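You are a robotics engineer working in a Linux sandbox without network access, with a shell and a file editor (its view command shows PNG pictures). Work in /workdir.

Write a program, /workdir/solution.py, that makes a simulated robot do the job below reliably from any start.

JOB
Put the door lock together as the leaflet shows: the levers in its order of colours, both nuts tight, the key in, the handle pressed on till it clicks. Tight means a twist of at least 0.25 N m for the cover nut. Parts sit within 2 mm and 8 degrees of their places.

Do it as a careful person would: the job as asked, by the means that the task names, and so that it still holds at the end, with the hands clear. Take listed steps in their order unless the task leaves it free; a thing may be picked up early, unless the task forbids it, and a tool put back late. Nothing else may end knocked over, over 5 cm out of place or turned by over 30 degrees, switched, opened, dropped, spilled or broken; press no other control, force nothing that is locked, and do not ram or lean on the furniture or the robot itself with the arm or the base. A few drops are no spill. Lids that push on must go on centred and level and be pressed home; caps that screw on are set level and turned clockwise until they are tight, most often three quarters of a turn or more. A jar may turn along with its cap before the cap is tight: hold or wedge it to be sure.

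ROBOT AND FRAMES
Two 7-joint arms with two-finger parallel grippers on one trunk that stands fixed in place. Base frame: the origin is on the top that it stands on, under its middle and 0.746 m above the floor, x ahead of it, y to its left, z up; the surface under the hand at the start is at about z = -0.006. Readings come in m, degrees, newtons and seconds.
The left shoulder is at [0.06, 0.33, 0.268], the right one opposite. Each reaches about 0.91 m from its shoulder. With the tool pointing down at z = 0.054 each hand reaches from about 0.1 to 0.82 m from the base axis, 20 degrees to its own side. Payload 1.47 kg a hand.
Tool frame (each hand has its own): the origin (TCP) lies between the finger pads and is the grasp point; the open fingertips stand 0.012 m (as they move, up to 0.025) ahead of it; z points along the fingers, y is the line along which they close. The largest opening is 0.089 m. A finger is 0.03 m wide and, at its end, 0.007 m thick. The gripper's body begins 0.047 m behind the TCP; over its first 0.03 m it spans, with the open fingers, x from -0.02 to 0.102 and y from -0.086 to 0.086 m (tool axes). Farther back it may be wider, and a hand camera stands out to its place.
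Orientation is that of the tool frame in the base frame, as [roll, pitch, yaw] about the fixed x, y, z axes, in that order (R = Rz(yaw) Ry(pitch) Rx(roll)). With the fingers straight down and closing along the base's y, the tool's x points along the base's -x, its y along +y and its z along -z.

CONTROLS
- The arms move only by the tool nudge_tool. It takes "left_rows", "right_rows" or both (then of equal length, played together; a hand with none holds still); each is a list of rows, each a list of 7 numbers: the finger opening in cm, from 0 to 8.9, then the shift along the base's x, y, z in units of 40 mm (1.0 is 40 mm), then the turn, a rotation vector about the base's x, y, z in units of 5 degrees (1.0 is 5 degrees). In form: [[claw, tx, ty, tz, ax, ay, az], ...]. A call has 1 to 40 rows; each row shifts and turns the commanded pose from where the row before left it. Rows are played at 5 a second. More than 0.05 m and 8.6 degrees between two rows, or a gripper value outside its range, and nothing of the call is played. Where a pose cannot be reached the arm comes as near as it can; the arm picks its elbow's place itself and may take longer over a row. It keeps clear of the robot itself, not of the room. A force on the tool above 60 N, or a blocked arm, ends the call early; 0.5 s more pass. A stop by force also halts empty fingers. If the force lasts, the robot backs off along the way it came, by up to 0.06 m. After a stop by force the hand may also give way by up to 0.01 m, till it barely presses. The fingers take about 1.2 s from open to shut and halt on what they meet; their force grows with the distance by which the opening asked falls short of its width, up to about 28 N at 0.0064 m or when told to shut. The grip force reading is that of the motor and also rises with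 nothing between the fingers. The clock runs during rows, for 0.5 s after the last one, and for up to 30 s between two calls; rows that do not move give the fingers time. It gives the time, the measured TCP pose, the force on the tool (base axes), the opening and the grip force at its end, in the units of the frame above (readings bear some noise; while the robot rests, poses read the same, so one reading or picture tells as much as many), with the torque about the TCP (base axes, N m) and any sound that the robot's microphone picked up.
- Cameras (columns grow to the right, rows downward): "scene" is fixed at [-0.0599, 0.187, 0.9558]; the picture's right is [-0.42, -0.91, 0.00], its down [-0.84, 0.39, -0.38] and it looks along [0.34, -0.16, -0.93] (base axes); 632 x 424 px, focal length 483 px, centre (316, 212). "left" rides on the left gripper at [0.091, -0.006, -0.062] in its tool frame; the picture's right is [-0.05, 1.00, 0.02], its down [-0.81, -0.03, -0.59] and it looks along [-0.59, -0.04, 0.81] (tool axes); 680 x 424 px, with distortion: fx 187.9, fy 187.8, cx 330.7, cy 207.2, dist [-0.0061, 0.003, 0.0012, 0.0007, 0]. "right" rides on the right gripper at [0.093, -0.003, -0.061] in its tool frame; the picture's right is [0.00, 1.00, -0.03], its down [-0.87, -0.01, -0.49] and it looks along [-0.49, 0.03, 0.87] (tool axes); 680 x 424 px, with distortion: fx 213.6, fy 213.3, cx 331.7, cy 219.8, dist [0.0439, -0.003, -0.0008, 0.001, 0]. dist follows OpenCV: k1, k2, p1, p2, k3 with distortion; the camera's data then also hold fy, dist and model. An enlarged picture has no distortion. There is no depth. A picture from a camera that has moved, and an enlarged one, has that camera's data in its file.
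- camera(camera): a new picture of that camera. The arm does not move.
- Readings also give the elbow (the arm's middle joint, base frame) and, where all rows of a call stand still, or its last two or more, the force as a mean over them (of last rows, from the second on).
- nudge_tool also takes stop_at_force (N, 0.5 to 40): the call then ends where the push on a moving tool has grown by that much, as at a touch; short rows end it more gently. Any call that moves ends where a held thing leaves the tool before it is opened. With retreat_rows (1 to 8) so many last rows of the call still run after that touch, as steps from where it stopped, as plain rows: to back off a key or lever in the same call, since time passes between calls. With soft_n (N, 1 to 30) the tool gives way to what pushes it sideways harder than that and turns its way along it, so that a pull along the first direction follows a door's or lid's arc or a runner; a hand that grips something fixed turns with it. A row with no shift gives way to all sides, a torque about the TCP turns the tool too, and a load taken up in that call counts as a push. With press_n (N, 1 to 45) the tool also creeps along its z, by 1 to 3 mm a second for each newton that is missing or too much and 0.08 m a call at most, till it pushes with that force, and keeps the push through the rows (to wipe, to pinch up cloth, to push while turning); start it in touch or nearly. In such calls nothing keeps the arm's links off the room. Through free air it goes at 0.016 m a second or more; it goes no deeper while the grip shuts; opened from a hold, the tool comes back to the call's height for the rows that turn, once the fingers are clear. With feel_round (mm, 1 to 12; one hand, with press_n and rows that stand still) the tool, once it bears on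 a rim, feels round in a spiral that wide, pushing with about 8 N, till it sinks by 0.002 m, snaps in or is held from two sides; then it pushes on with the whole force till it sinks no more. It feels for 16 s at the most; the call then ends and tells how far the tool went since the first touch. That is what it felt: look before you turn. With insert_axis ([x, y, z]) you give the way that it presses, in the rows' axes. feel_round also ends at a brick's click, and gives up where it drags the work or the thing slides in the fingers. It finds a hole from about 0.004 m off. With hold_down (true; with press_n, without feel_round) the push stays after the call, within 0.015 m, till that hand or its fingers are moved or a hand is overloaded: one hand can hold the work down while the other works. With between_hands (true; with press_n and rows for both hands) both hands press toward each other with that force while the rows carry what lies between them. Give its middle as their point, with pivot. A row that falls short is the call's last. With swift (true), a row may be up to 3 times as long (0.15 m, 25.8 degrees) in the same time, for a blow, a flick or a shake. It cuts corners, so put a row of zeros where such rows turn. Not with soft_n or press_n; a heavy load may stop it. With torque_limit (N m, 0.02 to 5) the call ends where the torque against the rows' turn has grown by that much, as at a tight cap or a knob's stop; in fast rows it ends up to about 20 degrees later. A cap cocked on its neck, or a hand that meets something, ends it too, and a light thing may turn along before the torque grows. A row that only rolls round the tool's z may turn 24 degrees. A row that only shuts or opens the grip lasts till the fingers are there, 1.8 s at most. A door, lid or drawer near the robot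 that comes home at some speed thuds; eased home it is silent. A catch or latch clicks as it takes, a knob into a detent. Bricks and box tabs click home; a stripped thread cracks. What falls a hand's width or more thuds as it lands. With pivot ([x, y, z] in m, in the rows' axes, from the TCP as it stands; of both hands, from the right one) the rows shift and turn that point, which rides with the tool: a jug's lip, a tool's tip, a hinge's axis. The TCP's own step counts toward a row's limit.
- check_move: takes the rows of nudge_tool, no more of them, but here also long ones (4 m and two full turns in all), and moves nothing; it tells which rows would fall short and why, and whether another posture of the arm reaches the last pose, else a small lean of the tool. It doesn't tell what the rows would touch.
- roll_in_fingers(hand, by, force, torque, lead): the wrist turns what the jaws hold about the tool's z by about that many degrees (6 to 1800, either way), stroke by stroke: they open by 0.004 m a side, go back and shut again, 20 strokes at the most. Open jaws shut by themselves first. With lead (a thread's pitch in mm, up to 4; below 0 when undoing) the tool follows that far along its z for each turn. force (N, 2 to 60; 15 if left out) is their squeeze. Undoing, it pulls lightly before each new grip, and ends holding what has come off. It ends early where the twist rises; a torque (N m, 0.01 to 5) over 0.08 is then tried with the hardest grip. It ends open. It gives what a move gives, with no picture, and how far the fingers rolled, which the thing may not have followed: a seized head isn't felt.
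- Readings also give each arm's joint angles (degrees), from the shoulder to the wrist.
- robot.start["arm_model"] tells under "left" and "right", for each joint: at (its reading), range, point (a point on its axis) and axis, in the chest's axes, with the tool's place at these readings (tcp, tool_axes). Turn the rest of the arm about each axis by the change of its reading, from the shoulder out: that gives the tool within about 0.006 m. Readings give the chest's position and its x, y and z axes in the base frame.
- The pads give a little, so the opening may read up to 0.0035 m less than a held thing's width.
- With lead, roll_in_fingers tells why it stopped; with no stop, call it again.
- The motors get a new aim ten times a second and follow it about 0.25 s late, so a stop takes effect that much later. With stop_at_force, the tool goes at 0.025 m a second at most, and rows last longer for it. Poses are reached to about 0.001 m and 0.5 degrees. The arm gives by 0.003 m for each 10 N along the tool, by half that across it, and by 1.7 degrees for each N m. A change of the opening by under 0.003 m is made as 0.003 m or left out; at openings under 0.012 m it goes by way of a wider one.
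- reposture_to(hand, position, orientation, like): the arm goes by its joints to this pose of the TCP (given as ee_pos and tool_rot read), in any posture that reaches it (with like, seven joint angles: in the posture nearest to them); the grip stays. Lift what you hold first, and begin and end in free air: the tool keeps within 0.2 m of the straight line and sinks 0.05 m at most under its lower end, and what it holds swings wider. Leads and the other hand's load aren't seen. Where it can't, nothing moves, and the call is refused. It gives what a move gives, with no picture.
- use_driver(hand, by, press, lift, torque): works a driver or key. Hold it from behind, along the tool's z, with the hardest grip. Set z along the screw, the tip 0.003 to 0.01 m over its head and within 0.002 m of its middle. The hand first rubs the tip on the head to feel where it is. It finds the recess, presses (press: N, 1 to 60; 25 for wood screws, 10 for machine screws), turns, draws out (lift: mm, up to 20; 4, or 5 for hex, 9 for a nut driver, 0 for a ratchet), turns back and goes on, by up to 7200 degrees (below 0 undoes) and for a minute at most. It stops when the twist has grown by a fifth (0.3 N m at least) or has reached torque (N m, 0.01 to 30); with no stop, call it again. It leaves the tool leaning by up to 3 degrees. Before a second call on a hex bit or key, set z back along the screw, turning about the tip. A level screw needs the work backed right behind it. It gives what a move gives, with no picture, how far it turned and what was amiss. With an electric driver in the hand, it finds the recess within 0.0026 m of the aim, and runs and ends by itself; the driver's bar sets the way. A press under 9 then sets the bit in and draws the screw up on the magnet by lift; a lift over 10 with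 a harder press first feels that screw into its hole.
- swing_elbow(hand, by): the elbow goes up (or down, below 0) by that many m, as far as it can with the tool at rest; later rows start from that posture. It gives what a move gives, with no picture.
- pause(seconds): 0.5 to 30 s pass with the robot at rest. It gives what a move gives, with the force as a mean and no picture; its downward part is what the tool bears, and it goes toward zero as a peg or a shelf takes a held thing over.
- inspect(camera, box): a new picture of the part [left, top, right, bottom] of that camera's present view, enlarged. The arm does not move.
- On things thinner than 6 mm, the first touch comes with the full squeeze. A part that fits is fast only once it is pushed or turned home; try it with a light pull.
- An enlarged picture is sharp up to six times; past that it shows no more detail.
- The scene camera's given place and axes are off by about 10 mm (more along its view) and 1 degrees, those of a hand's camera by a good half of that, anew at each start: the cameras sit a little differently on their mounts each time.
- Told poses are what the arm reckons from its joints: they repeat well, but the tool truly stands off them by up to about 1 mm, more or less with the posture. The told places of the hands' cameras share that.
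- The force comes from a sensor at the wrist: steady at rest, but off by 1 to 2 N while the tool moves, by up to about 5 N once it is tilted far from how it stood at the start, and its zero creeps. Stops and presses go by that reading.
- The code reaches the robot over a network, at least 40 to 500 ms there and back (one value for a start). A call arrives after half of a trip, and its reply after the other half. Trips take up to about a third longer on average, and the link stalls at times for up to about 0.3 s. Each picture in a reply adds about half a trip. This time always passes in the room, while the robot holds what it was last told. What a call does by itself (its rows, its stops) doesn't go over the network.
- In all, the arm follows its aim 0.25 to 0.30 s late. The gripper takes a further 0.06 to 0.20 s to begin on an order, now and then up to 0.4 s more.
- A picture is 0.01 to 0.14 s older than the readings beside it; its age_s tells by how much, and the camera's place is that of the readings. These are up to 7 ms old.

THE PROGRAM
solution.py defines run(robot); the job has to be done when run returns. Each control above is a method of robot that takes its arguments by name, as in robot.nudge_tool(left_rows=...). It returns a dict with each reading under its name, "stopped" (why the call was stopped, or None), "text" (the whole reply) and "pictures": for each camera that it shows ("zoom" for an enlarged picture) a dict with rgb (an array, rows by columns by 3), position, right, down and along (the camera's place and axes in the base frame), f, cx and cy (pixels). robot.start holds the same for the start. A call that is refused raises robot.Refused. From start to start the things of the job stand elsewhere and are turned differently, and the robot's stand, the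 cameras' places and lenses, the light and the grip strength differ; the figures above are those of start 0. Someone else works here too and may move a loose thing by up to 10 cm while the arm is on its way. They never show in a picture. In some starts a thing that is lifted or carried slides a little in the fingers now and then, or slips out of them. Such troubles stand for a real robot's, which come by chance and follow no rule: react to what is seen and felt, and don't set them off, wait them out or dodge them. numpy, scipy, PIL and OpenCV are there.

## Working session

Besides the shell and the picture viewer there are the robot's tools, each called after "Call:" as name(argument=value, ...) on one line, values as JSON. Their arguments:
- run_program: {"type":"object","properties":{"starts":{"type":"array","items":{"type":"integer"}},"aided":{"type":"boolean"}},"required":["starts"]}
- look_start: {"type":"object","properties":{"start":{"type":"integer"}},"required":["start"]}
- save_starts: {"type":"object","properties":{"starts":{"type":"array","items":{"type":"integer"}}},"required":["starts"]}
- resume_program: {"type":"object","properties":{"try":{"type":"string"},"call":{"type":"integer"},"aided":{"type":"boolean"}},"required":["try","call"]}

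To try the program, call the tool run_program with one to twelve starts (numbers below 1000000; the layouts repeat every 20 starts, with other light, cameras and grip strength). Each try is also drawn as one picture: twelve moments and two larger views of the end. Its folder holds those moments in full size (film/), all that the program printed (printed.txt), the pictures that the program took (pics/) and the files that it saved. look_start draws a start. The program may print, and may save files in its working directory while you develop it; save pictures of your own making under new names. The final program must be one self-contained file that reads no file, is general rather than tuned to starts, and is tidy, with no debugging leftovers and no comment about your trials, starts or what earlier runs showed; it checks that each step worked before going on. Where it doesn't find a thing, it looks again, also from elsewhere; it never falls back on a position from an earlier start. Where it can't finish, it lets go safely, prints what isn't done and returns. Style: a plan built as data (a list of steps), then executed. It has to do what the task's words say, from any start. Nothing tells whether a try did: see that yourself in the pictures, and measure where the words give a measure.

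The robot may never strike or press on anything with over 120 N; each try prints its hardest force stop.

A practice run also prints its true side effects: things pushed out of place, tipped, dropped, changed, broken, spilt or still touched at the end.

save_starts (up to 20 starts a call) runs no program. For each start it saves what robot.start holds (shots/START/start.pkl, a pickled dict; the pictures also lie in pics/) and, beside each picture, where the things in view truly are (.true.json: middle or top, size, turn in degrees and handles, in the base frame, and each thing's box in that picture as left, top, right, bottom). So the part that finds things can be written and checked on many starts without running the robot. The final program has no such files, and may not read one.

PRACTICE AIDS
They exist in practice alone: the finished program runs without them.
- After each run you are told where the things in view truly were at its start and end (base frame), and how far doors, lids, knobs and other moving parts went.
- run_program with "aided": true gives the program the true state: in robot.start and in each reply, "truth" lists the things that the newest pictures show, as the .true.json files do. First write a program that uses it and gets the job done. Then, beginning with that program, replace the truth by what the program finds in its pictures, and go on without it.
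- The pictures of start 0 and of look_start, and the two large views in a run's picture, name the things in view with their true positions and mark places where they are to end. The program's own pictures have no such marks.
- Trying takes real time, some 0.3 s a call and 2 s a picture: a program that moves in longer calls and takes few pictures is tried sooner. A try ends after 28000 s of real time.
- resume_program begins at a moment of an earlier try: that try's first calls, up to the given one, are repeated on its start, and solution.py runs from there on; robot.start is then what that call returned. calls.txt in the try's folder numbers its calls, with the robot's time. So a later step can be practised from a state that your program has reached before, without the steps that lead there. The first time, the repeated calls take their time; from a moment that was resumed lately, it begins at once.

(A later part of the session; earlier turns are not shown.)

```bash
cd /workdir && cat src/55_*.py src/50_*.py
```

```text
# ---------------------------------------------------------------- driving an arm

WIDE_OPEN = 89.0
BARE_HAND = np.array([(x, y, 25.0) for x in (-16, 16) for y in (-45, 45)] + [(102, 0, -47)])


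class Setback(Exception):
    """Something went wrong that a fresh attempt may mend."""


def camera_pose(picture):
    T = pose(*1000 * np.asarray(picture["position"]))
    T[:3, :3] = Rotation.from_matrix(np.c_[picture["right"], picture["down"], picture["along"]]).as_matrix()
    return T


class Arm:
    """One arm with its gripper and its camera."""

    def __init__(self, robot, hand, readings, room):
        self.robot, self.hand, self.readings, self.room = robot, hand, readings, room
        self.other = self.part = self.hold = self.held = self.source = None
        self.aim = self.tool = self.told_pose()
        self.station, self.rebuffs = self.joints, 0
        self.opening, self.calibrated, self.pressing, self.clicked = WIDE_OPEN, False, False, False
        self.lens = robot.camera(camera=hand)["pictures"][hand]
        self.told_mount = self.mount = inv(self.tool) @ camera_pose(self.lens)

    def reading(self, name):
        return np.array(self.readings[f"{self.hand}_{name}"], float)

    def told_pose(self):
        T = pose(*1000 * self.reading("ee_pos"))
        T[:3, :3] = Rotation.from_euler("xyz", self.reading("tool_rot"), degrees=True).as_matrix()
        return T

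    @property
    def joints(self):
        return self.reading("joint angles") * JOINT_SIGN[self.hand]

    @property
    def gap(self):
        return 1000 * float(self.reading("finger_gap"))

    @property
    def holding(self):
        return self.part is not None and self.gap > max(self.hold.width - 4, self.opening + 1.2)

    @property
    def load(self):
        """Points of the hand and of what it holds, in the tool's frame."""
        return BARE_HAND if self.part is None else np.vstack([BARE_HAND, apply(self.held, self.part.shape.sample(40))])

    @property
    def fingers(self):
        return draw_fingers(self.gap).moved(self.tool)

    @property
    def spheres(self):
        """Centres and radii of the spheres that enclose the arm and what it holds."""
        centres, radii, _ = arm_spheres(self.hand, self.joints)
        points = apply(self.tool, self.load[len(BARE_HAND):])
        return np.vstack([centres, points]), np.r_[radii, np.full(len(points), 8)]

    def call(self, control, **arguments):
        try:
            reply = getattr(self.robot, control)(**arguments)
        except self.robot.Refused as refusal:
            raise Setback(f"the robot refused {control}: {refusal}") from refusal
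        self.readings.update(reply)
        self.tool = self.told_pose()
        self.clicked |= bool(re.search("heard.*(snap|click)", reply["text"]))
        return reply

    def move(self, *targets, step=25.0, turn=8.0, **options):
        """Goes straight through the tool poses, by at most `step` and `turn` a row."""
        rows, targets = [], [skirting(target) for target in targets]
        for a, b in itertools.pairwise((self.aim, *targets)):
            shift, swing = b[:3, 3] - a[:3, 3], turn_of(b @ inv(a))
            n = int(max(norm(shift) / step, norm(swing) / turn)) + 1
            rows += [[self.opening / 10, *(shift / 40 / n).tolist(), *(swing / 5 / n).tolist()]] * n
        for first in range(0, len(rows), 40):
            reply = self.call("nudge_tool", **{f"{self.hand}_rows": rows[first:first + 40]}, **options)
            if reply["stopped"]:
                break
        miss = np.inf if reply["stopped"] or "press_n" in options else norm((self.tool - targets[-1])[:3, 3])
        self.aim = targets[-1] if miss < 10 else self.tool
        if miss > 20 and (miss < np.inf or not options):
            self.room.refused[self.hand] += [self.station, self.joints]
            raise Setback(f"the {self.hand} hand did not get there: {reply['stopped'] or 'out of reach'}")
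        return reply

    def creep(self, target, force=4.0, step=1.0):
        """Goes toward a pose until it touches something; tells whether it did."""
        return bool(self.move(target, step=step, stop_at_force=force)["stopped"])

    def lower(self, depth, force=4.0, step=1.0):
        return self.creep(pose(z=-depth) @ self.aim, force, step)

    def weigh(self):
        self.call("pause", seconds=0.6)
        return -self.reading("ft_force")[2]

    def press(self, force, rows=1, **options):
        """Pushes straight down."""
        self.pressing = True
        self.move(*[self.aim] * rows, press_n=force, insert_axis=[0, 0, -1], **options)

    def lift_off(self):
        """Ends a push; the arm has sprung under it, so the tool only follows after a while."""
        start = self.tool[2, 3]
        for _ in range(8):
            if self.pressing:
                self.move(pose(z=15) @ self.aim, step=5)
                self.pressing = self.tool[2, 3] < start + 10

    def rise(self):
        """Lifts the hand and its load straight up, clear of the things on the table."""
        self.lift_off()
        lack = self.room.table + HOVER - apply(self.aim, self.load)[:, 2].min()
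        if lack > 1:
            self.move(*(pose(z=lack * share) @ self.aim for share in np.linspace(0.2, 1, int(lack / 15) + 2) ** 2))

    def grip(self, opening):
        if opening != self.opening:
            self.opening = float(opening)
            self.call("nudge_tool", **{f"{self.hand}_rows": [[self.opening / 10] + [0.0] * 6]})

    def reposture(self, q):
        """Turns the joints evenly to a posture; tells whether the robot would."""
        T = link_poses(self.hand, q)[-1]
        try:
            reply = self.call("reposture_to", hand=self.hand, position=(T[:3, 3] / 1000).tolist(),
                              orientation=Rotation.from_matrix(T[:3, :3]).as_euler("xyz", degrees=True).tolist(),
                              like=(q * JOINT_SIGN[self.hand]).tolist())
        except Setback:
            return False
        self.aim = self.tool if reply["stopped"] else T
        if reply["stopped"]:
            raise Setback(f"the {self.hand} arm was stopped: {reply['stopped']}")
        return True

    def follow(self, stations):
        """Goes through postures. A stretch that is refused is taken in short steps, close to a base by straight ones."""
        for goal in itertools.filterfalse(self.reposture, stations):
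            steps = np.linspace(self.joints, goal, int(norm(goal - self.joints) / 30) + 2)[1:]
            for q in itertools.filterfalse(self.reposture, steps):
                self.move(link_poses(self.hand, q)[-1])
                if norm(q - self.joints) > 40:
                    raise Setback(f"the {self.hand} arm does not get into its posture")

    def go(self, goal):
        """Goes to a posture through free air; one that it cannot get to is shunned from then on."""
        stations, self.station = route(self.room, self.hand, self.joints, goal, self.load, self.other.spheres), goal
        try:
            if not stations:
                raise Setback(f"the {self.hand} arm finds no free way")
            self.follow(stations)
        except Setback:
            self.room.refused[self.hand].append(goal)
            raise

    def park(self):
        if norm(self.joints - HOME[self.hand]) > 20:
            self.go(HOME[self.hand])

    def travel(self, goal):
        """Goes to a posture once the other arm is out of the way."""
        self.other.park()
        self.go(goal)

    def look(self, points, margin=1.1):
        """An enlarged picture that holds as many of the points as the camera sees."""
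        lens = self.lens
        ahead = apply(inv(self.tool @ self.mount), points)
        ahead = np.clip(ahead / np.maximum(ahead[:, 2:], 1), -2, 2)
        matrix = np.array([[lens["f"], 0, lens["cx"]], [0, lens.get("fy", lens["f"]), lens["cy"]], [0, 0, 1]])
        uv = cv2.projectPoints(ahead, np.zeros(3), np.zeros(3), matrix, np.array(lens.get("dist", [0] * 5), float))[0]
        size = np.array(lens["rgb"].shape[1::-1])
        low, high = np.clip([uv.min((0, 1)), uv.max((0, 1))], 0, size)
        half = size * np.clip(margin * ((high - low) / size).max(), 1 / 6, 0.9) / 2
        middle = np.clip((low + high) / 2, half, size - half)
        frame = np.rint(np.r_[middle - half, middle + half]).astype(int).tolist()
        picture = self.call("inspect", camera=self.hand, box=frame)["pictures"]["zoom"]
        self.tool = tool = camera_pose(picture) @ inv(self.told_mount)
        return View(picture["rgb"], tool @ self.mount, picture["f"], np.array([picture["cx"], picture["cy"]]) - 0.5,
                    (self.fingers + self.other.fingers).weighted(0), tool)

    def calibrate(self):
        """Finds how the camera truly sits on the hand from pictures of the fingers."""
        if self.calibrated:
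            return
        self.grip(WIDE_OPEN)
        fingers = draw_fingers(self.gap)
        points = fingers.edges[:, :3]
        views = [replace(self.look(apply(self.tool, points[side * points[:, 1] > 0]), 1.4), screens=Shape())
                 for side in (-1, 1)]
        tool, slack = views[-1].tool, (4, 4, 4, 0.6, 0.6, 0.6)
        starts = (tool @ pose(*shift) for shift in itertools.product((-9, -3, 3, 9), repeat=3))
        best = max((fit(fingers, start, views, slack, 8) for start in starts), key=lambda f: f.score)
        best = fit(fingers, best.pose, views, slack, 1)
        if best.score < 0.55:
            raise Setback(f"the {self.hand} camera cannot make out the fingers")
        self.mount, self.calibrated = inv(best.pose) @ tool @ self.mount, True
# ---------------------------------------------------------------- room for the arms

CLUTTER, RACKS = 85.0, 18.0
HOVER = 100.0
BODY_MARGIN, FLANGE_MARGIN, BASE_ROOM = 18.0, 130.0, 92.0
UNSEEN_LEAFLET = pose(430, 0, 0, -90) @ LEAFLET_SLOPE, (-900, 0, -300), (900, 330, 0)
HOME = {"left": np.array([5.0, -20, 0, 70, 0, 130, 0]), "right": np.array([-40.0, -35, 20, 80, 0, 135, 0])}
PARKED = {hand: arm_spheres(other, HOME[other])[:2] for hand, other in (HANDS, HANDS[::-1])}


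def sphere_gap(centres, radii, others, other_radii, axis=(-1, -2)):
    """The least gap between two sets of spheres; with axis -1, for each of the first set."""
    squares = ((centres ** 2).sum(-1)[..., None] + (others ** 2).sum(-1)[..., None, :]
               - 2 * centres @ np.swapaxes(others, -1, -2))
    return (np.sqrt(np.maximum(squares, 0)) - radii[:, None] - other_radii).min(axis)


def from_base(points):
    """The level way to each point from the axis of the nearer arm's base."""
    return points[..., :2] - np.where(points[..., 1:2] > 0, SHOULDER["left"][:2], SHOULDER["right"][:2])


def trespass(tips):
    """How far fingertips are inside the bulging zone that the robot keeps free round a base."""
    return np.interp(tips[..., 2], (0, 10, 20, 40, 110), (77, 81, 89, 94, 108)) - norm(from_base(tips))


def skirting(tool):
    """A tool pose, shifted out of that zone."""
    tips = apply(tool, (0, 0, 24))
    return pose(*unit(from_base(tips)) * max(trespass(tips) + 1, 0)) @ tool


def joint_path(*stations):
    return np.vstack([np.linspace(a, b, int(np.abs(b - a).max() / 5) + 3) for a, b in itertools.pairwise(stations)])


@dataclass
class Room:
    """What the arms keep clear of. Walls are taken to stand just beyond what has been seen of the table."""
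    table: float = -5.0
    right: float = -440.0
    back: float = 660.0
    blocks: dict = field(default_factory=lambda: {"leaflet": UNSEEN_LEAFLET})
    refused: dict = field(default_factory=lambda: {hand: [] for hand in HANDS})

    def distance(self, points):
        pole = norm(points[..., :2] - (-40, 0)) - np.where(points[..., 2] < 110, 65, 45)
        gaps = [points[..., 1] - self.right, self.back - points[..., 0], pole]
        return np.min(gaps + [box_distance(apply(inv(T), points), *ends) for T, *ends in self.blocks.values()], axis=0)

    def clearance(self, hand, q, load=None):
        """How near an arm comes to the room or the robot. A load, as points on the tool, also clears the clutter."""
        centres, radii, links = arm_spheres(hand, q)
        arm, near, far = (links > 0) & (links < 8), links < 2, links > 4
        over_table = centres[..., 2] - self.table - np.where(links < 7, CLUTTER, RACKS)
        to_robot = np.minimum(sphere_gap(centres[..., far, :], radii[far], centres[..., near, :], radii[near]),
                              sphere_gap(centres, radii, *PARKED[hand]))
        gaps = [(self.distance(centres) - radii)[..., arm].min(-1),
                3 * (norm(from_base(centres[..., -2, :])) - FLANGE_MARGIN), -40 * trespass(centres[..., -1, :]),
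                ((over_table - radii) * np.where(links < 7, 1, 3))[..., arm].min(-1),
                np.maximum(to_robot - BODY_MARGIN, to_robot / 2)]
        if load is not None:
            tool = link_poses(hand, q)[-1]
            points = load @ np.swapaxes(tool[..., :3, :3], -1, -2) + tool[..., None, :3, 3]
            gaps += [self.distance(points).min(-1), 4 * (points[..., 2].min(-1) - self.table - CLUTTER),
                     sphere_gap(points, np.zeros(len(load)), centres[..., near, :], radii[near])]
        return np.min(gaps, axis=0)

    def strain(self, hand, q):
        """How awkward each posture is; infinite where it would touch something."""
        gap = self.clearance(hand, q)
        spare = np.c_[np.minimum(q - JOINT_LOW, JOINT_HIGH - q), q[:, 3] - 23]
        cost = (q[:, 2] ** 2 + q[:, 4] ** 2) / 80 ** 2 + (5 * np.exp(-spare / 12) + 50 * np.exp(-spare / 4)).sum(1)
        cost += 8 * np.exp(-gap / 20) + 40 * np.exp(-gap / 6)
        for posture in self.refused[hand]:
            cost += np.select([norm((q - posture)[:, :6]) < near for near in (15, 30)], (np.inf, 20))
        return np.where(gap > 5, cost, np.inf)

    def best_posture(self, hand, high, low=None, wrist=1):
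        """The strain and joint angles at tool pose `high`, from which the tool can go straight on to `low`.

        The wrist should bend to the side that the sign of `wrist` tells: bending it over swings the tool wide.
        """
        q = postures(hand, skirting(high))
        below = q if low is None else postures(hand, low)
        if not len(q) or not len(below):
            return np.inf, None
        jump = np.abs(q[:, None] - below)[..., [0, 2, 4, 6]].max(-1)
        cost = (self.strain(hand, q) + (self.strain(hand, below) + (jump / 25) ** 4).min(1)) / 2
        cost += 25 * (wrist * q[:, 5] < 0)
        return cost.min(), q[cost.argmin()]


def route(room, hand, start, goal, load, other=None):
    """Postures that lead from start to goal, each reached by turning all joints evenly, or None."""
    def gaps(q):
        gap = room.clearance(hand, q, load)
        return gap if other is None else np.minimum(gap, sphere_gap(*arm_spheres(hand, q)[:2], *other))

    def free(a, b):
        path = joint_path(a, b)
        trail = link_poses(hand, path)[-1][:, :3, 3]
        chord = np.linspace(trail[0], trail[-1], 20)
        if norm(trail[:, None] - chord).min(1).max() > 170 or trail[:, 2].min() < chord[:, 2].min() - 40:
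            return False
        gap = gaps(path)
        gone = np.arange(len(gap)) - 2
        return np.all(gap >= np.minimum(15, np.minimum(gap[0] + gone, gap[-1] + gone[::-1])))

    if other is not None and sphere_gap(*arm_spheres(hand, goal)[:2], *other) < 0:
        return None
    if free(start, goal):
        return [goal]
    lifts = np.array([(0, -up, 0, -out, 0, up + out, 0) for up, out in ((6, 0), (3, 10), (15, 0), (10, 20), (25, -10))])
    lifted = (np.linspace(start, goal, 5)[:, None] + lifts).reshape(-1, 7)
    scatter = np.random.default_rng(0).normal(size=(24, *lifted.shape)) * np.linspace(5, 40, 24)[:, None, None]
    vias = np.vstack([lifted, np.r_[start[:6], goal[6]], np.r_[goal[:6], start[6]], *(lifted + scatter)])
    vias = np.clip(vias, JOINT_LOW + 10, JOINT_HIGH - 10)
    trees = [[start]], [[goal]]
    for via in vias[gaps(vias) > 15]:
        nearest = [sorted(tree, key=lambda way: 40 * len(way) + norm(way[-1] - via))[:3] for tree in trees]
        out, back = ways = [next((way + [via] for way in some if free(way[-1], via)), None) for some in nearest]
        if out and back:
            return out[1:] + back[-2::-1]
        for tree, way in zip(trees, ways):
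            tree += [way] if way else []
    return None
```

```bash
cd /workdir && cat src/35_*.py; cat dev/hooks.py; cat dev/drop.sh dev/full.py dev/sum.sh build.sh
```

```text
# ---------------------------------------------------------------- the hand and the lock's parts, at nominal size

FLOOR, RIM, LID = 2.73, 24.57, 27.5
HUB, PIVOT, KEYWAY = (-50.23, 7.74), (-9.57, -11.64), (17.5, -34.3)
STUDS = (-17.32, 23.23), (55.32, -37.83)
STUMP = (-21.23, 0.0)
LEVER_THICKNESS = 2.75
THREAD, PITCH = 6.3, 1.0
STAND_TOP, HANDLE_TOP, SPRING_RADIUS = 20.7, 53.65, 5.65
LEAFLET_SLOPE = rotation(0, 60)
LEAFLET_LABELS = (103.6, 240.3), (173.9, 240.3), (-178.6, 147.9), (-108.4, 147.9)


def fingertip(gap):
    """How far the fingertips stand ahead of the tool's origin at this opening."""
    return np.sqrt(55 ** 2 - (gap / 2 - 8.935) ** 2) - 30.04


@functools.lru_cache
def draw_fingers(gap):
    finger = (prism(rounded(1.4, 38.8, -14.6, 14.6, 2.85), 0, 2.05)
              + prism(rounded(0, 40, -15.85, 15.85, 4), 2.05, 7, skip=range(4, 11))
              + solid([rectangle(17, 50, -11, 11)], 7, 12.7) + solid([rectangle(37, 80, -19, 19)], 2, 24))
    finger = finger.moved(pose(0, gap / 2, fingertip(gap), 90) @ rotation(1, 90))
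    return finger + finger.moved(pose(yaw=180))


def hand_boxes(gap):
    """Low and high corners of the boxes that enclose the hand's half on the side of positive y."""
    tip, y = fingertip(gap), gap / 2
    wedge = [[(-16, y, tip - 50), (16, y + 7.7 + 0.45 * up, tip - up)] for up in range(0, 36, 3)]
    return np.array(wedge + [[(-20, y, tip - 50), (20, y + 24, tip - 34)], [(-20, 0, -80), (20, y + 42, tip - 50)],
                             [(-20, 0, -100), (102, 45, -47)]])


def leeway(tool, gap, points):
    """How near the hand comes to the points."""
    points = apply(inv(tool), points)
    points[:, 1] = np.abs(points[:, 1])
    near = points[box_distance(points, (-20, 0, -100), (102, gap / 2 + 42, 25)) < 20]
    return min(box_distance(near, *corners).min(initial=20) for corners in hand_boxes(gap))


def draw_case():
    walls = [(-72.5, -50.3), (69.94, -50.3), (69.94, -47.6), (-69.8, -47.6), (-69.8, 47.6), (69.94, 47.6),
             (69.94, 50.3), (-72.5, 50.3)]
    shape = box(-72.5, 72.5, -50.3, 50.3, 0, FLOOR) + prism(walls, FLOOR, RIM, skip=(1, 5))
    for *outline, top in ((69.94, 72.5, -50.3, -26.98, RIM), (69.94, 72.5, 3.61, 19.53, RIM),
                          (69.94, 72.5, 42.46, 50.3, RIM), (-5.43, 3.92, 31.2, 35.0, 12.12),
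                          (-5.43, 3.92, 42.37, 46.3, 12.12), (22.95, 27.04, 19.54, 32.58, 20.62),
                          (30.16, 53.25, 16.7, 19.9, 12.47), (30.16, 53.25, 32.5, 34.9, 12.47),
                          (30.16, 53.25, 19.9, 32.5, 8.42)):
        shape += box(*outline, FLOOR, top, 0.33)
    shape += turned([(12.79, FLOOR), (12.79, 8.32), (10.77, 8.32), (9.63, 7.11), (9.63, FLOOR)], *HUB)
    shape += turned([(6.76, FLOOR), (6.76, 6.87), (5.29, 6.87), (3.33, 5.05), (3.33, FLOOR)], *KEYWAY)
    shape += turned([(2.92, FLOOR), (2.92, 22.39), (1.75, 24.44)], *PIVOT)
    shape += turned([(1.92, FLOOR), (1.92, 15.16), (0.97, 17.12)], -42.51, 30.02)
    for stud in STUDS:
        shape += turned([(4.26, FLOOR), (4.26, RIM), (2.93, RIM), (2.93, 37.78), (1.95, 39.45)], *stud)
    return shape


def draw_latch():
    head = [(0, -10.25), (6.76, -10.25), (6.76, -13.24), (12.47, -13.24), (12.47, -10.25), (18.06, -10.25),
            (29.63, 8.0), (29.63, 10.25), (12.47, 10.25), (12.47, 13.24), (6.76, 13.24), (6.76, 10.25), (0, 10.25)]
    return (prism(head, 0, 18.8, radius=0.4) + box(-117.6, 0, 5.04, 10.25, 0, 7.5, 0.3)
            + box(-117.6, -112.35, -5.6, 5.04, 0, 12.3, 0.3))


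def draw_dead_bolt():
    tail = [(-72.5, -9.61), (-44.68, -9.61), (-41.74, -5.82), (-28.03, -5.82), (-25.16, -11.53), (0, -11.53),
            (0, 11.51), (-72.5, 11.51)]
    return (box(0, 33.5, -14.56, 14.56, 0, 19.1, 1.2) + prism(tail, 0, 3.45, [rectangle(-65.42, -47.76, -3.5, 3.5)])
            + turned([(2.25, 3.45), (2.25, 16.5), (1.17, 19.55)], *STUMP))


def draw_follower():
    return (turned([(9.16, 0), (9.16, 23.68), (8.23, 24.75)]) + marking(rectangle(-4.15, 4.15, -4.15, 4.15), 24.75)
            + box(-3.78, 3.78, 8.5, 25.1, 6.2, 12.45, 1.0).weighted(2))


def draw_spring():
    turns = np.linspace(0, 10, 420)
    x = np.interp(turns, (0, 1.2, 8.8, 10), (-12.3, -11.26, 11.26, 12.3))
    coil = tube(np.c_[x, 4.8 * np.cos(2 * np.pi * turns), 4.8 * np.sin(2 * np.pi * turns)], 0.8).moved(rotation(0, 250))
    return coil + solid([disc(4.0)], -12, 12).moved(rotation(1, 90))


def draw_lever():
    """The belly and the gate differ from lever to lever, and are left out."""
    outline = [(-7.6, -6.7), (-2.8, -11.5), (13.53, -12.45), (20.25, -9.5), (34, -9.5), (40.8, -12.45),
               (51.2, -12.45), (53.15, 0), (51.2, 12.45), (-2.8, 11.5), (-7.6, 6.7)]
    holes = [rectangle(27, 33.5, -5.2, 4.45), rectangle(37.2, 44.7, -3.45, 3.45), disc(3.7, n=12)]
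    return (prism(outline, 0, LEVER_THICKNESS, holes, skip=(2, 3, 4, 12, 18))
            + marking(rectangle(7.28, 24.7, -8.53, 10.85), LEVER_THICKNESS).weighted(0.5))


def draw_spacer():
    return turned([(7.78, 0.37), (7.78, 5.23), (7.41, 5.6), (3.83, 5.6), (3.24, 5.0), (3.24, 0.59)])


def draw_cover():
    x, y = KEYWAY
    keyhole = [*disc(3.77, x, y, 12)[np.r_[10:12, 0:9]], (x - 2.16, -45.8), (x + 2.16, -45.8)]
    holes = [disc(10.0, *HUB, 36), keyhole] + [disc(3.5, *stud, 14) for stud in STUDS]
    return (prism(rectangle(-72.5, 72.5, -50.3, 50.3), 0, LID - RIM, holes)
            + box(-8.63, 24.0, -13.38, 1.75, LID - RIM, 12.1, 0.6))


def draw_nut():
    return turned([(6.7, 0), (6.7, 8.2), (11.35, 8.2), (11.35, 18.2), (11.2, 19), (3.78, 19), (3.15, 18.4), (3.15, 0.6)])


def draw_key():
    bow = prism(disc(12.13, n=60), -2.3, 2.3, radius=1.1) + rod((0, 0, -1.8), (0, 0, 1.8), 12.13).weighted(3)
    shank = rod((0, 0, 0), (0, 0, 48), 2.86) + solid([disc(2.8)], 0, 48)
    return bow.moved(pose(z=61.2) @ rotation(1, 90)) + shank + box(-1.5, 1.5, -11.25, -2, 5, 17.5, 0.3)


def draw_spindle():
    return box(-3.84, 3.84, -3.84, 3.84, 0, 56.7, 0.7)


def draw_rose():
    return turned([(20.3, 0), (20.3, 6.11), (18.85, 7.82), (6.89, 7.82), (5.89, 6.82), (5.89, 1.0)])


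def draw_handle():
    radius, height, curve, length = 8.9, 44.75, 10.5, 107.15
    angles = np.linspace(0, np.pi / 2, 19)
    outward = np.c_[np.cos(angles), 0 * angles, np.sin(angles)]
    path = curve * outward + (-curve, 0, height - curve)
    bend = tube(path, radius)
    for a in np.radians(np.arange(-60, 61, 6)):
        normals, ring = np.cos(a) * outward + (0, np.sin(a), 0), np.sin(a) * outward - (0, np.cos(a), 0)
        bend += edge_rows(path[1:], ring[1:], normals[:-1], normals[1:], radius)
    bar = (rod((0, 0, curve), (0, 0, length), radius) + solid([disc(8.7)], curve, length)
           + turned([(radius, length - 0.1), (radius, length)]))
    collar = turned([(8.25, 0), (9.25, 1), (9.25, 26.2), (radius, 27.2)]).weighted(2)
    neck = rod((0, 0, 27.2), (0, 0, height - curve), radius) + solid([disc(8.7)], 1, height - curve / 2)
    return collar + neck + bend + bar.moved(pose(z=height) @ rotation(1, -90))


def draw_stand():
    sockets = [rectangle(-73.2, -62, -23.9, -12.7), rectangle(-18.5, -11, -30.6, -13.8)]
    return (prism(rectangle(-91.8, 91.8, -40.4, 51.8), 0, STAND_TOP, sockets)
            + box(34, 62.7, -28.3, -24.7, STAND_TOP, 23.7) + box(34, 62.7, -11.9, -8.3, STAND_TOP, 23.7)
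            + box(-32.75, -23.3, 24, 44.3, STAND_TOP, 56.3))


def draw_leaflet():
    """The sheet, its grid of panels, and the finished lock in its last panel."""
    frames = [rectangle(-220, 220, 3.6, 320.4), rectangle(122.1, 197.9, 25.7, 80)]
    frames += [rectangle(-211.4, 211.4, 12.1, 288.2), rectangle(-211.4, 211.4, 104.3, 196.4)]
    frames += [rectangle(-141, -70.5, 12.1, 288.2), rectangle(0, 141, 104.3, 288.2), rectangle(70.5, 211.4, 12.1, 288.2)]
    return sum((marking(frame, 0, 3.0) for frame in frames), Shape()).moved(LEAFLET_SLOPE)
"""dev only: logs calls, stores views and checkpoints"""
import pickle,time,os,glob,sys,traceback,numpy as np,cv2
import lock as K
np.set_printoptions(precision=2,suppress=True,linewidth=200)
import builtins
LOG=open('log.txt','a',buffering=1)
def print(*a): builtins.print(*a,file=LOG)
def both(*a): print('PRINT',*a); STATE['echo'] and builtins.print(*a)
K.print=both
VIEWS=[];FITS=[];STATE={'tag':'','verbose':True,'echo':False};CK={}
def pack(v,**k):
    return dict(jpg=cv2.imencode('.jpg',v.rgb[...,::-1],[cv2.IMWRITE_JPEG_QUALITY,96,cv2.IMWRITE_JPEG_SAMPLING_FACTOR,cv2.IMWRITE_JPEG_SAMPLING_FACTOR_444])[1],camera=v.camera,focal=v.focal,centre=v.centre,tool=v.tool,**k)
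_look=K.Arm.look
def look(self,*a,**k):
    v=_look(self,*a,**k); v.n=len(VIEWS)
    VIEWS.append(pack(v,hand=self.hand,gap=self.gap,tag=STATE['tag'],call=N[0],q={h:np.array(self.readings[h+'_joint angles'])*K.JOINT_SIGN[h] for h in K.HANDS},truth=self.readings.get('truth')))
    return v
K.Arm.look=look
_call=K.Arm.call
N=[2]
def call(self,control,**a):
    N[0]+=1
    try: r=_call(self,control,**a)
    except K.Setback as e: print('   #%d REFUSED'%N[0],e); raise
    if control in('inspect','camera'): return r
    ex=[l for l in r['text'].split('\n') if l.strip() and not l.startswith(('left_','right_','chest','time_s','head pan')) and 'allow' not in l]
    o={k:v for k,v in a.items() if not k.endswith('rows') and k not in('hand','position','orientation','like')}
    if STATE['verbose'] or r['stopped']:
        print('   #%d t%.0f %s %s'%(N[0],self.readings['time_s'],self.hand[0],control[:5]),self.tool[:3,3].round(1),'g%.1f'%self.gap,'F',self.reading('ft_force'),*( [self.joints.round(),'cl%.0f'%self.room.clearance(self.hand,self.joints)] if control=='reposture_to' else []),o or '',' '.join(ex).replace(': the force on the tool changed by as much as was asked; the commanded pose now lies on the row\'s line, as far along as the tool got',' TOUCH')[:500])
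    return r
K.Arm.call=call
_move=K.Arm.move
MISS=[]
def move(self,*t,**k):
    r=_move(self,*t,**k)
    if not r['stopped']: MISS.append((N[0],*(self.tool-t[-1])[:3,3],*K.turn_of(self.tool@K.inv(t[-1]))))
    return r
K.Arm.move=move
_follow=K.Arm.follow
def follow(self,st):
    _follow(self,st); MISS.append((-N[0],*(self.tool-self.aim)[:3,3],*K.turn_of(self.tool@K.inv(self.aim))))
K.Arm.follow=follow
_match=K.match
def match(shape,guess,views,*a,**k):
    t=time.process_time(); f=_match(shape,guess,views,*a,**k); fr=sys._getframe(1); L=fr.f_locals
    name=L.get('name') or getattr(L.get('part'),'name','gauge'); M=K.pose(*shape.middle)
    print('      fit%d v%s %s: %.2f seen %.0f'%(len(FITS),getattr(views[-1],'n','?'),name,f.score,f.seen),K.twist_of(K.inv(guess@M)@f.pose@M),'%.1fs'%(time.process_time()-t),'CONFIRM' if len(views)>1 else '')
    FITS.append(dict(name=name,shape=K.Shape(shape.edges.astype(np.float32),shape.solids),guess=guess,views=[getattr(v,'n',None) for v in views],fit=f,args=(a,k)))
    return f
K.match=match
_cand=K.Bench.sightings
def cand(self,*a,**k):
    t=time.process_time(); R=_cand(self,*a,**k)
    print('   cand',a[0].name,' '.join('%.2f(%d,%d,%d y%d t%d)'%(f.score,*f.pose[:3,3],K.yaw_of(f.pose),K.tilt_of(f.pose)) for f in R[:5]),'%.0fs'%(time.process_time()-t))
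    return R
K.Bench.sightings=cand
K.Arm.__getstate__=lambda s:{k:({a:b for a,b in v.items() if a!='pictures'} if k=='readings' else dict(v,rgb=np.zeros((424,680,0))) if k=='lens' else v) for k,v in s.__dict__.items() if k!='robot'}
K.Bench.__getstate__=lambda s:dict(s.__dict__,views=[])
def checkpoint(tag,bench,**k):
    STATE['tag']=tag; CK[tag]=pickle.dumps(dict(bench=bench,N=N[0],**k)); print('== %s call %d cpu %.0f'%(tag,N[0],time.process_time()))
def restore(robot,run,tag):
    D=pickle.loads(pickle.load(open(glob.glob('/workdir/runs/%s*/ck.pkl'%run)[0],'rb'))[tag]); b=D['bench']
    r=dict(robot.pause(seconds=.5)); N[0]=D['N']+1
    for a in b.arms: a.robot,a.readings=robot,r; a.tool=a.told_pose()
    if isinstance(b.room.refused,list): b.room.refused=K.Room().refused
    new=K.list_parts(b.size)
    for n,p in new.items():
        for f in KEEP:
            if hasattr(b.parts[n],f): setattr(p,f,getattr(b.parts[n],f))
    for a in b.arms:
        if a.part: a.part=new[a.part.name]
    b.parts=new
    return D
KEEP=('place','fitted','lost','colour','disturbed','tried','home')
def save(**k):
    pickle.dump(CK,open('ck.pkl','wb')); pickle.dump(dict(views=VIEWS,fits=FITS,miss=MISS,**k),open('views.pkl','wb'))
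_persist=K.persist
def persist(bench,step):
    if step.part: checkpoint(step.action.__name__+' '+step.part,bench)
    return _persist(bench,step)
K.persist=persist
def resume(robot,run,tag,skip=0,count=99):
    b=restore(robot,run,tag)['bench']
    k=[s.action.__name__+' '+(s.part or '') for s in K.PLAN].index(tag)
    K.execute(b,K.PLAN[k+skip:k+skip+count]); checkpoint('end',b); return b
_held=K.measure_held
def measure_held(b,arm):
    _held(b,arm); f=arm.hold.frame; print('      held',K.twist_of(K.inv(f)@arm.hold.tool@arm.held@f),'to seat',K.twist_of(K.inv(arm.part.nearest(b.case.place@arm.part.seat,arm.tool@arm.held))@arm.tool@arm.held))
K.measure_held=measure_held
_lead=K.lead_in
def lead_in(b,arm,part,seat):
    _lead(b,arm,part,seat); print('   DEPTH',K.twist_of(K.inv(b.case.place@seat)@arm.tool@arm.held))
K.lead_in=lead_in
_accept=K.Bench.accept
def accept(b,p):
    was=p.fitted is not None; r=_accept(b,p); T=K.inv(b.case.place)@p.place
    if not was and p.disturbed: print('   FITTED' if r else '   LOOSE',p.name,K.twist_of(K.inv(p.nearest(p.seat,T))@T))
    return r
K.Bench.accept=accept
_choose=K.choose
def choose(b,p):
    r=_choose(b,p); print('   choose',r[0].hand,K.twist_of(r[1].frame).round(),'lean',r[1].lean,'at',K.twist_of(r[2]).round()); return r
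K.choose=choose
_ex=K.Bench.examine
def examine(b,p,point):
    t=time.process_time(); f=_ex(b,p,point); print('   EXAMINED %s at'%p.name,point.round(),'-> %.2f'%f.score,K.apply(f.pose,p.shape.middle).round(1),'up',f.pose[2,:3],'low %.1f'%(K.apply(f.pose,p.shape.surface())[:,2].min()-b.room.table),'v%d %.0fs'%(len(VIEWS)-1,time.process_time()-t)); return f
K.Bench.examine=examine
_seek=K.Bench.seek
def seek(b,p):
    CK['seek %d'%len(VIEWS)]=pickle.dumps(dict(bench=b,N=N[0],part=p.name)); print('   SEEK',p.name,len(VIEWS)); return _seek(b,p)
K.Bench.seek=seek
_cm=K.choose_meeting
def cm(b,arm):
    t=time.process_time(); r=_cm(b,arm); print('   MEETING %.1f'%r[0],*([r[2].lean,[s.tool[:3,2] for s in r[1]],'gap %.0f'%K.sphere_gap(*r[1][0].spheres,*r[1][1].spheres)] if r[1] else []),'%.0fs'%(time.process_time()-t)); return r
K.choose_meeting=cm
def provoke(drops):
    """practice only: name -> (tilt, height of lowest point, where): lets a part fall once to exercise the rescue"""
    _pick=K.pick
    def pick(b,p):
        todo=drops.pop(p.name,None)
        if not todo: return _pick(b,p)
        tilt,h,where=todo; full=p.leaning_grips
        if tilt>70: p.leaning_grips=[g for g in full if g.lean==28 and not g.spare]
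        try: arm=_pick(b,p)
        finally: p.leaning_grips=full
        xy=b.expected(p) if where is None else K.apply(b.case.place@p.seat,p.shape.middle)[:2] if where=='seat' else b.parts[where].home[:2,3]
        opts=[]
        for t in range(tilt,-1,-5):
            for yaw in range(0,360,20):
                tool=K.pose(yaw=yaw)@arm.aim@K.rotation(1,t); P=K.apply(tool@arm.held,p.shape.sample(60))
                tool=K.pose(*(xy-P.mean(0)[:2]),b.room.table+h-P[:,2].min())@tool
                c,q=b.room.best_posture(arm.hand,K.pose(z=125-h)@tool,tool); opts.append((c+(not tilt)*abs(K.wrap(yaw)),q,tool))
            if min(o[0] for o in opts)<60: break
        c,q,tool=K.cheapest(opts); arm.travel(q); arm.creep(tool,6,5)
        print('   DROP',p.name,'tilt %.0f'%K.tilt_of(arm.tool@arm.held))
        arm.grip(arm.hold.width+25); arm.weigh(); arm.rise(); arm.grip(0)
        raise K.Setback('practice drop')
    K.pick=pick
#!/bin/bash
# drop.sh "name,name" "{'name':(tilt,height,where)}"
cat > /workdir/solution.py <<F
import sys; sys.path.insert(0,'/workdir/dev')
import hooks
import lock as K
hooks.provoke($2)
def run(robot):
    try: K.execute(K.Bench(robot),[s for s in K.PLAN if s.part is None or s.part in '$1'.split(',') and s.action is not K.tighten])
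    finally: hooks.save()
F
import sys; sys.path.insert(0,'/workdir/dev')
import hooks
import lock as K
hooks.STATE['echo']=False
def run(robot):
    try: K.run(robot)
    finally: hooks.save(truth=robot.start.get('truth'))
#!/bin/bash
# sum.sh RUN: setbacks, sounds, slips per start
for d in /workdir/runs/$1*; do echo "--- $(basename $d)"; awk '/^== /{tag=$0; sub(/ cpu.*/,"",tag)} /Trying|Setback|LOOSE|EXAMINED|MEETING|DROP|together|Stopped|heard|left the tool|feel_round|REFUSED|GAVE/{if(tag!=last){print tag; last=tag}; l=$0; if(l==prev){n++} else {print substr(l,1,'${2:-170}')}; prev=l}' $d/log.txt; done
#!/bin/bash
# concatenates src/*.py into dev/lock.py; with "final" also into solution.py
cd /workdir
python3 - <<'P'
import glob
open('dev/lock.py','w').write('\n\n'.join(open(f).read() for f in sorted(glob.glob('src/*.py'))))
P
[ "$1" = final ] && cp dev/lock.py solution.py
true
```

```bash
cd /workdir && cat src/40_*.py src/45_*.py
```

```text
# ---------------------------------------------------------------- measuring in pictures

@dataclass
class View:
    """An undistorted picture, its camera, the shapes that may hide things in it, and the pose of its hand."""
    rgb: np.ndarray
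    camera: np.ndarray
    focal: float
    centre: np.ndarray
    screens: Shape
    tool: np.ndarray

    def __post_init__(self):
        self.tone = cv2.GaussianBlur(np.log(self.rgb.astype(np.float32) + 40), (0, 0), 0.7)
        self.station = tuple(np.rint(self.camera[:3, 3] / 10))

    def project(self, points):
        c = apply(inv(self.camera), points)
        return c[..., :2] / np.maximum(c[..., 2:], 1.0) * self.focal + self.centre

    def contains(self, uv, border=3):
        return np.all((uv > border) & (uv < np.array(self.rgb.shape[1::-1]) - 1 - border), axis=-1)

    def merit(self, points):
        """How well each point shows: best from straight above, zero where hidden."""
        uv, eye = self.project(points), self.camera[:3, 3]
        merit = unit(eye - points)[:, 2] * self.contains(uv, 8)
        merit[merit > 0] *= ~self.screens.hides(points[merit > 0], eye)
        return merit

    def colours(self, points):
        """The colours of those points that show."""
        uv = self.project(points)
        uv = np.rint(uv[self.contains(uv) & ~self.screens.hides(points, self.camera[:3, 3])]).astype(int)
        return self.rgb[uv[:, 1], uv[:, 0]].astype(float)


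@dataclass
class Probes:
    """Lines across a shape's edges, with the offsets and strengths of the picture's edges along each."""
    points: np.ndarray
    normals: np.ndarray
    weights: np.ndarray
    pixel: np.ndarray
    offsets: np.ndarray
    strengths: np.ndarray

    def nearest(self, shift, spread):
        """The most likely offset for each probe when it has moved by `shift`, and the belief in it."""
        belief = self.strengths * np.exp(-0.5 * ((self.offsets - shift[:, None]) / spread[:, None]) ** 2)
        best = np.arange(len(belief)), belief.argmax(1)
        return self.offsets[best], belief[best]


def probe(shape, T, view, reach, limit=900):
    """Finds the picture's edges within `reach` of those of the shape at pose T."""
    eye = apply(inv(T), view.camera[:3, 3])
    edges = shape.edges[view.contains(view.project(apply(T, shape.edges[:, :3])), -60)]
    stride = len(edges) // (2 * limit) + 1
    p, t, w = Shape(edges[::stride], shape.solids).outline(eye)
    world = apply(T, p)
    keep = view.contains(view.project(world), 5) & ~view.screens.hides(world, view.camera[:3, 3], 1.0)
    p, t, w = p[keep], t[keep], w[keep] * stride
    if not len(p):
        return p, p, w, w, np.zeros((0, 5)), np.zeros((0, 5))
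    m = unit(np.cross(t, eye - p))
    uv, ahead, aside = (view.project(apply(T, p + d)) for d in (0, 0.1 * t, 0.1 * m))
    along = unit(ahead - uv)
    across = along[:, ::-1] * (1, -1)
    rate = ((aside - uv) * across).sum(1) * 10
    across, pixel = across * np.sign(rate)[:, None], 1 / np.abs(rate)
    n = int(np.clip(reach / np.median(pixel), 3, 60)) + 3
    steps = np.arange(-n, n + 1)
    grid = uv[:, None] + steps[:, None] * across[:, None]
    strips = [cv2.remap(view.tone, (grid + k * along[:, None]).astype(np.float32), None, cv2.INTER_LINEAR,
                        borderMode=cv2.BORDER_REPLICATE) for k in (-2, 0, 2)]
    mean = sum(strips) / 3
    slope = norm(mean[:, 2:] - mean[:, :-2]) / 2
    skew = norm(strips[2] - strips[0])[:, 2:-2] / 4
    left, mid, right = slope[:, :-2], slope[:, 1:-1], slope[:, 2:]
    peak = (mid > left) & (mid >= right)
    strength = peak * mid ** 2 / (mid ** 2 + 0.016 ** 2 + (2.5 * skew) ** 2) * (0.85 + 0.15 * np.tanh(mid / 0.1))
    offset = steps[2:-2] + peak * 0.5 * (left - right) / np.minimum(left - 2 * mid + right, -1e-9)
    best = np.arange(len(p))[:, None], np.argsort(-strength, axis=1)[:, :5]
    return p, m, w, pixel, offset[best] * pixel[:, None], strength[best]


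def probe_all(shape, T, views, reach):
    return Probes(*map(np.concatenate, zip(*(probe(shape, T, view, reach) for view in views))))


@dataclass
class Fit:
    """A measured pose, the share of the shape's edges that the pictures bear out, and how much of it shows."""
    pose: np.ndarray
    score: float = 0.0
    seen: float = 0.0
    size: float = 1.0


def best_start(probes, J, reach, slack):
    """The shift and turn, on a coarse grid, that brings most probes onto an edge."""
    pick = slice(None, None, len(J) // 250 + 1)
    w, J = probes.weights[pick], J[pick] * slack
    gain, axes = np.linalg.eigh(J.T @ (J * w[:, None]) / w.sum())
    gain, axes = np.sqrt(np.maximum(gain[-3:], 1e-9)), axes[:, -3:]
    step = max(reach / 9, 0.2)
    spans = [np.arange(-n, n + 1) * step / g for g in gain for n in [int(min(0.7 * reach, 2.5 * g) / step)]]
    grid = np.stack(np.meshgrid(*spans), -1).reshape(-1, 3) @ axes.T
    bins = np.arange(-60, 61) * step / 3
    table = (probes.strengths[pick, :, None] * np.exp(-0.5 * ((probes.offsets[pick, :, None] - bins) / step) ** 2))
    index = np.clip(np.rint(grid @ J.T * 3 / step).astype(int) + 60, 0, 120)
    score = table.max(1)[np.arange(len(J)), index] @ w / w.sum() - 0.004 * norm(grid) ** 2
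    return grid[score.argmax()] * slack, step


def fit(shape, guess, views, slack, reach=3.0, stretch=1e-6):
    """Lays a shape's edges onto the pictures' edges.

    `slack` tells how far the guess may be off along and about the shape's axes, `stretch` how far its size.
    """
    slack = np.r_[slack, stretch]
    total = np.zeros(7)
    for stage, span in enumerate((reach, max(reach / 3, 1.0), 0.8)):
        probes = probe_all(shape.scaled(1 + total[6]), guess @ twist(total), views, span)
        if len(probes.points) < 12:
            return Fit(guess)
        p, m = probes.points, probes.normals
        J = np.c_[m, np.radians(np.cross(p, m)), (p * m).sum(1)]
        x, coarse = best_start(probes, J, reach, slack) if stage == 0 else (np.zeros(7), span / 3)
        fine = 0.1 + 0.5 * probes.pixel
        for blur in np.geomspace(1.5 * coarse, 0.03, 8):
            offset, belief = probes.nearest(J @ x, fine + blur)
            w = belief * probes.weights / (fine + blur) ** 2 / 8
            x = np.linalg.solve(J.T @ (J * w[:, None]) + np.diag(slack ** -2), J.T @ (w * offset) - total / slack ** 2)
        total += x
    belief = probes.nearest(J @ x, 1.6 * fine)[1]
    return Fit(guess @ twist(total), belief @ probes.weights / probes.weights.sum(), probes.weights.sum(), 1 + total[6])


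def match(shape, guess, views, slack, spread=(0,) * 6, frame=None, reach=4.0, sure=0.72):
    """Fits a shape; unless that fit is sure, also from guesses that lie off by `spread`, which have to fit better.

    Slack and spread go by the axes of `frame`, or else by the base's axes through the shape's middle.
    """
    def merit(found):
        off = twist_of(inv(frame) @ found.pose) / slack
        return found.score - 0.015 * np.log1p(off @ off) * max(50 / (found.seen + 1), 1) ** 2

    frame = pose(*apply(guess, shape.middle)) if frame is None else frame
    shape = shape.moved(inv(frame) @ guess)
    best = fit(shape, frame, views, slack, reach)
    if best.seen and best.score < sure:
        starts = itertools.product(*({-off, 0, off} for off in spread))
        other = max((fit(shape, frame @ twist(start), views, slack, reach) for start in starts), key=merit)
        for _ in range(2):
            other = fit(shape, other.pose, views, slack, reach)
            best = other if merit(other) > merit(best) + 0.03 else best
    return replace(best, pose=best.pose @ inv(frame) @ guess)
# ---------------------------------------------------------------- searching pictures for a shape

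class Chart:
    """Pictures redrawn as seen from straight above, at any height, to search for things that lie level."""
    DIRECTIONS = 12

    def __init__(self, views, low, high, cell=1.25):
        self.views, self.low, self.cell, self.pitch = views, np.array(low[:2], float), cell, 2.4 * cell
        self.cells = ((np.array(high[:2]) - self.low) / self.cell).astype(int)
        self.layers = {}

    def picture(self, z):
        """The plane at height z, two pixels a cell, each from the view that sees it best, and that view's number."""
        size, step = tuple(2 * self.cells), self.cell / 2
        x, y = (np.linspace(a, a + n * self.cell, n // 4) for a, n in zip(self.low, self.cells))
        points = np.stack([*np.meshgrid(x, y), np.full((len(y), len(x)), z)], -1).reshape(-1, 3)
        merit = np.array([view.merit(points) for view in self.views])
        source = np.where(merit.max(0) > 0, merit.argmax(0), 255).astype(np.uint8).reshape(len(y), -1)
        source = cv2.resize(source, size, interpolation=cv2.INTER_NEAREST)
        plane = np.array([[step, 0, self.low[0] - step / 2], [0, step, self.low[1] - step / 2], [0, 0, z], [0, 0, 1]])
        tone = np.zeros((*source.shape, 3), np.float32)
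        for k, view in enumerate(self.views):
            lens = np.array([[view.focal, 0, view.centre[0], 0], [0, view.focal, view.centre[1], 0], [0, 0, 1, 0]])
            blur = max(0.5 * step * view.focal / abs(view.camera[2, 3] - z), 0.1)
            warped = cv2.warpPerspective(cv2.GaussianBlur(view.tone, (0, 0), blur), lens @ inv(view.camera) @ plane,
                                         size, flags=cv2.INTER_LINEAR | cv2.WARP_INVERSE_MAP,
                                         borderMode=cv2.BORDER_REPLICATE)
            cv2.copyTo(warped, np.uint8(source == k), tone)
        return tone, source

    def layer(self, level):
        """For each direction, how surely an edge that runs that way lies at each cell."""
        if level not in self.layers:
            tone, source = self.picture(level * self.pitch)
            gx, gy = (cv2.Sobel(tone, -1, k, 1 - k, scale=1 / 8) for k in (1, 0))
            c, s = (cv2.blur(v @ np.ones(3, np.float32), (3, 3)) for v in (gy * gy - gx * gx, -2 * gx * gy))
            power = np.hypot(c, s) + 1e-12
            strength = power / (power + 0.016 ** 2 + 0.15 * cv2.dilate(power, np.ones((5, 5))))
            strength[cv2.morphologyEx(source, cv2.MORPH_GRADIENT, np.ones((5, 5))) > 0] = 0
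            maps = []
            for a in np.arange(self.DIRECTIONS, dtype=np.float32) * np.float32(2 * np.pi / self.DIRECTIONS):
                aligned = np.clip(2.5 * (c * np.cos(a) + s * np.sin(a)) / power - 1.4, 0, 1)
                fine = cv2.dilate(np.uint8(255 * strength * aligned), np.ones((3, 3)))
                maps.append(cv2.resize(fine, tuple(self.cells), interpolation=cv2.INTER_AREA))
            self.layers[level] = np.uint8(np.clip(maps - 0.5 * np.mean(maps, axis=0, dtype=np.float32), 0, 255))
        return self.layers[level]

    def search(self, shape, z, yaws, count, allowed=None):
        """The likeliest poses of a shape at height z, within a range of yaws, whose middle is at an allowed place."""
        span = yaws[1] - yaws[0]
        p, t, w = shape.outline(np.array([0.0, 0.0, 1e5]))
        pick = np.searchsorted(np.cumsum(w), (np.arange(90) + 0.5) * w.sum() / 90)
        middle = np.r_[(p.min(0) + p.max(0))[:2] / 2, 0]
        p, t = p[pick] - middle, t[pick]
        reach = int(norm(p[:, :2]).max() / self.cell) + 2
        levels = np.rint((p[:, 2] + z) / self.pitch).astype(int)
        layers = {k: np.pad(self.layer(k), ((0, 0), (reach, reach), (reach, reach))) for k in set(levels)}
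        nx, ny = self.cells
        best, best_yaw = np.zeros((ny, nx), np.uint16), np.zeros((ny, nx), np.float32)
        for yaw in np.linspace(*yaws, int(np.radians(span) * reach / 1.6) + 1, endpoint=False):
            shifts = np.rint(apply(pose(yaw=yaw), p)[:, :2] / self.cell).astype(int) + reach
            ways = np.rint((np.degrees(np.arctan2(t[:, 1], t[:, 0])) + yaw) * self.DIRECTIONS / 180).astype(int)
            score = np.zeros_like(best)
            for (i, j), level, way in zip(shifts, levels, ways % self.DIRECTIONS):
                score += layers[level][way, j:j + ny, i:i + nx]
            best_yaw[score > best] = yaw
            np.maximum(best, score, out=best)
        if allowed:
            spots = self.low + self.cell * np.mgrid[:nx:4, :ny:4].T
            best *= cv2.resize(np.uint8(allowed(np.insert(spots, 2, z, axis=-1))), (nx, ny))
        found = []
        for _ in range(count):
            j, i = np.unravel_index(best.argmax(), best.shape)
            spot = pose(*(self.low + self.cell * np.array([i, j])), z, best_yaw[j, i])
            found += [spot @ pose(yaw=flip) @ pose(*-middle) for flip in (0, 180) if flip < span or not flip]
            cv2.circle(best, (int(i), int(j)), 7, 0, -1)
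        return found

    def candidates(self, shape, z, yaws=(0, 360), count=6, allowed=None, height_slack=0.7, stretch=1e-6):
        """Searches for a shape, and rates each find by the pictures from the two places that see it best."""
        stations = [list(group) for _, group in itertools.groupby(self.views, lambda view: view.station)]
        slack, found = (2, 2, height_slack, 0.1, 0.1, 4), []
        for guess in self.search(shape, z, yaws, count, allowed):
            points = apply(guess, shape.sample(30))
            merit = np.array([np.max([view.merit(points) for view in views], axis=0).mean() for views in stations])
            best = np.argsort(-merit)[:2]
            fits = [fit(shape, guess, stations[k], slack, 2.4 * self.cell, stretch) for k in best]
            found.append(replace(fits[0], score=np.average([f.score for f in fits], weights=merit[best] ** 3 + 1e-9)))
        return sorted(found, key=lambda f: -f.score)
```

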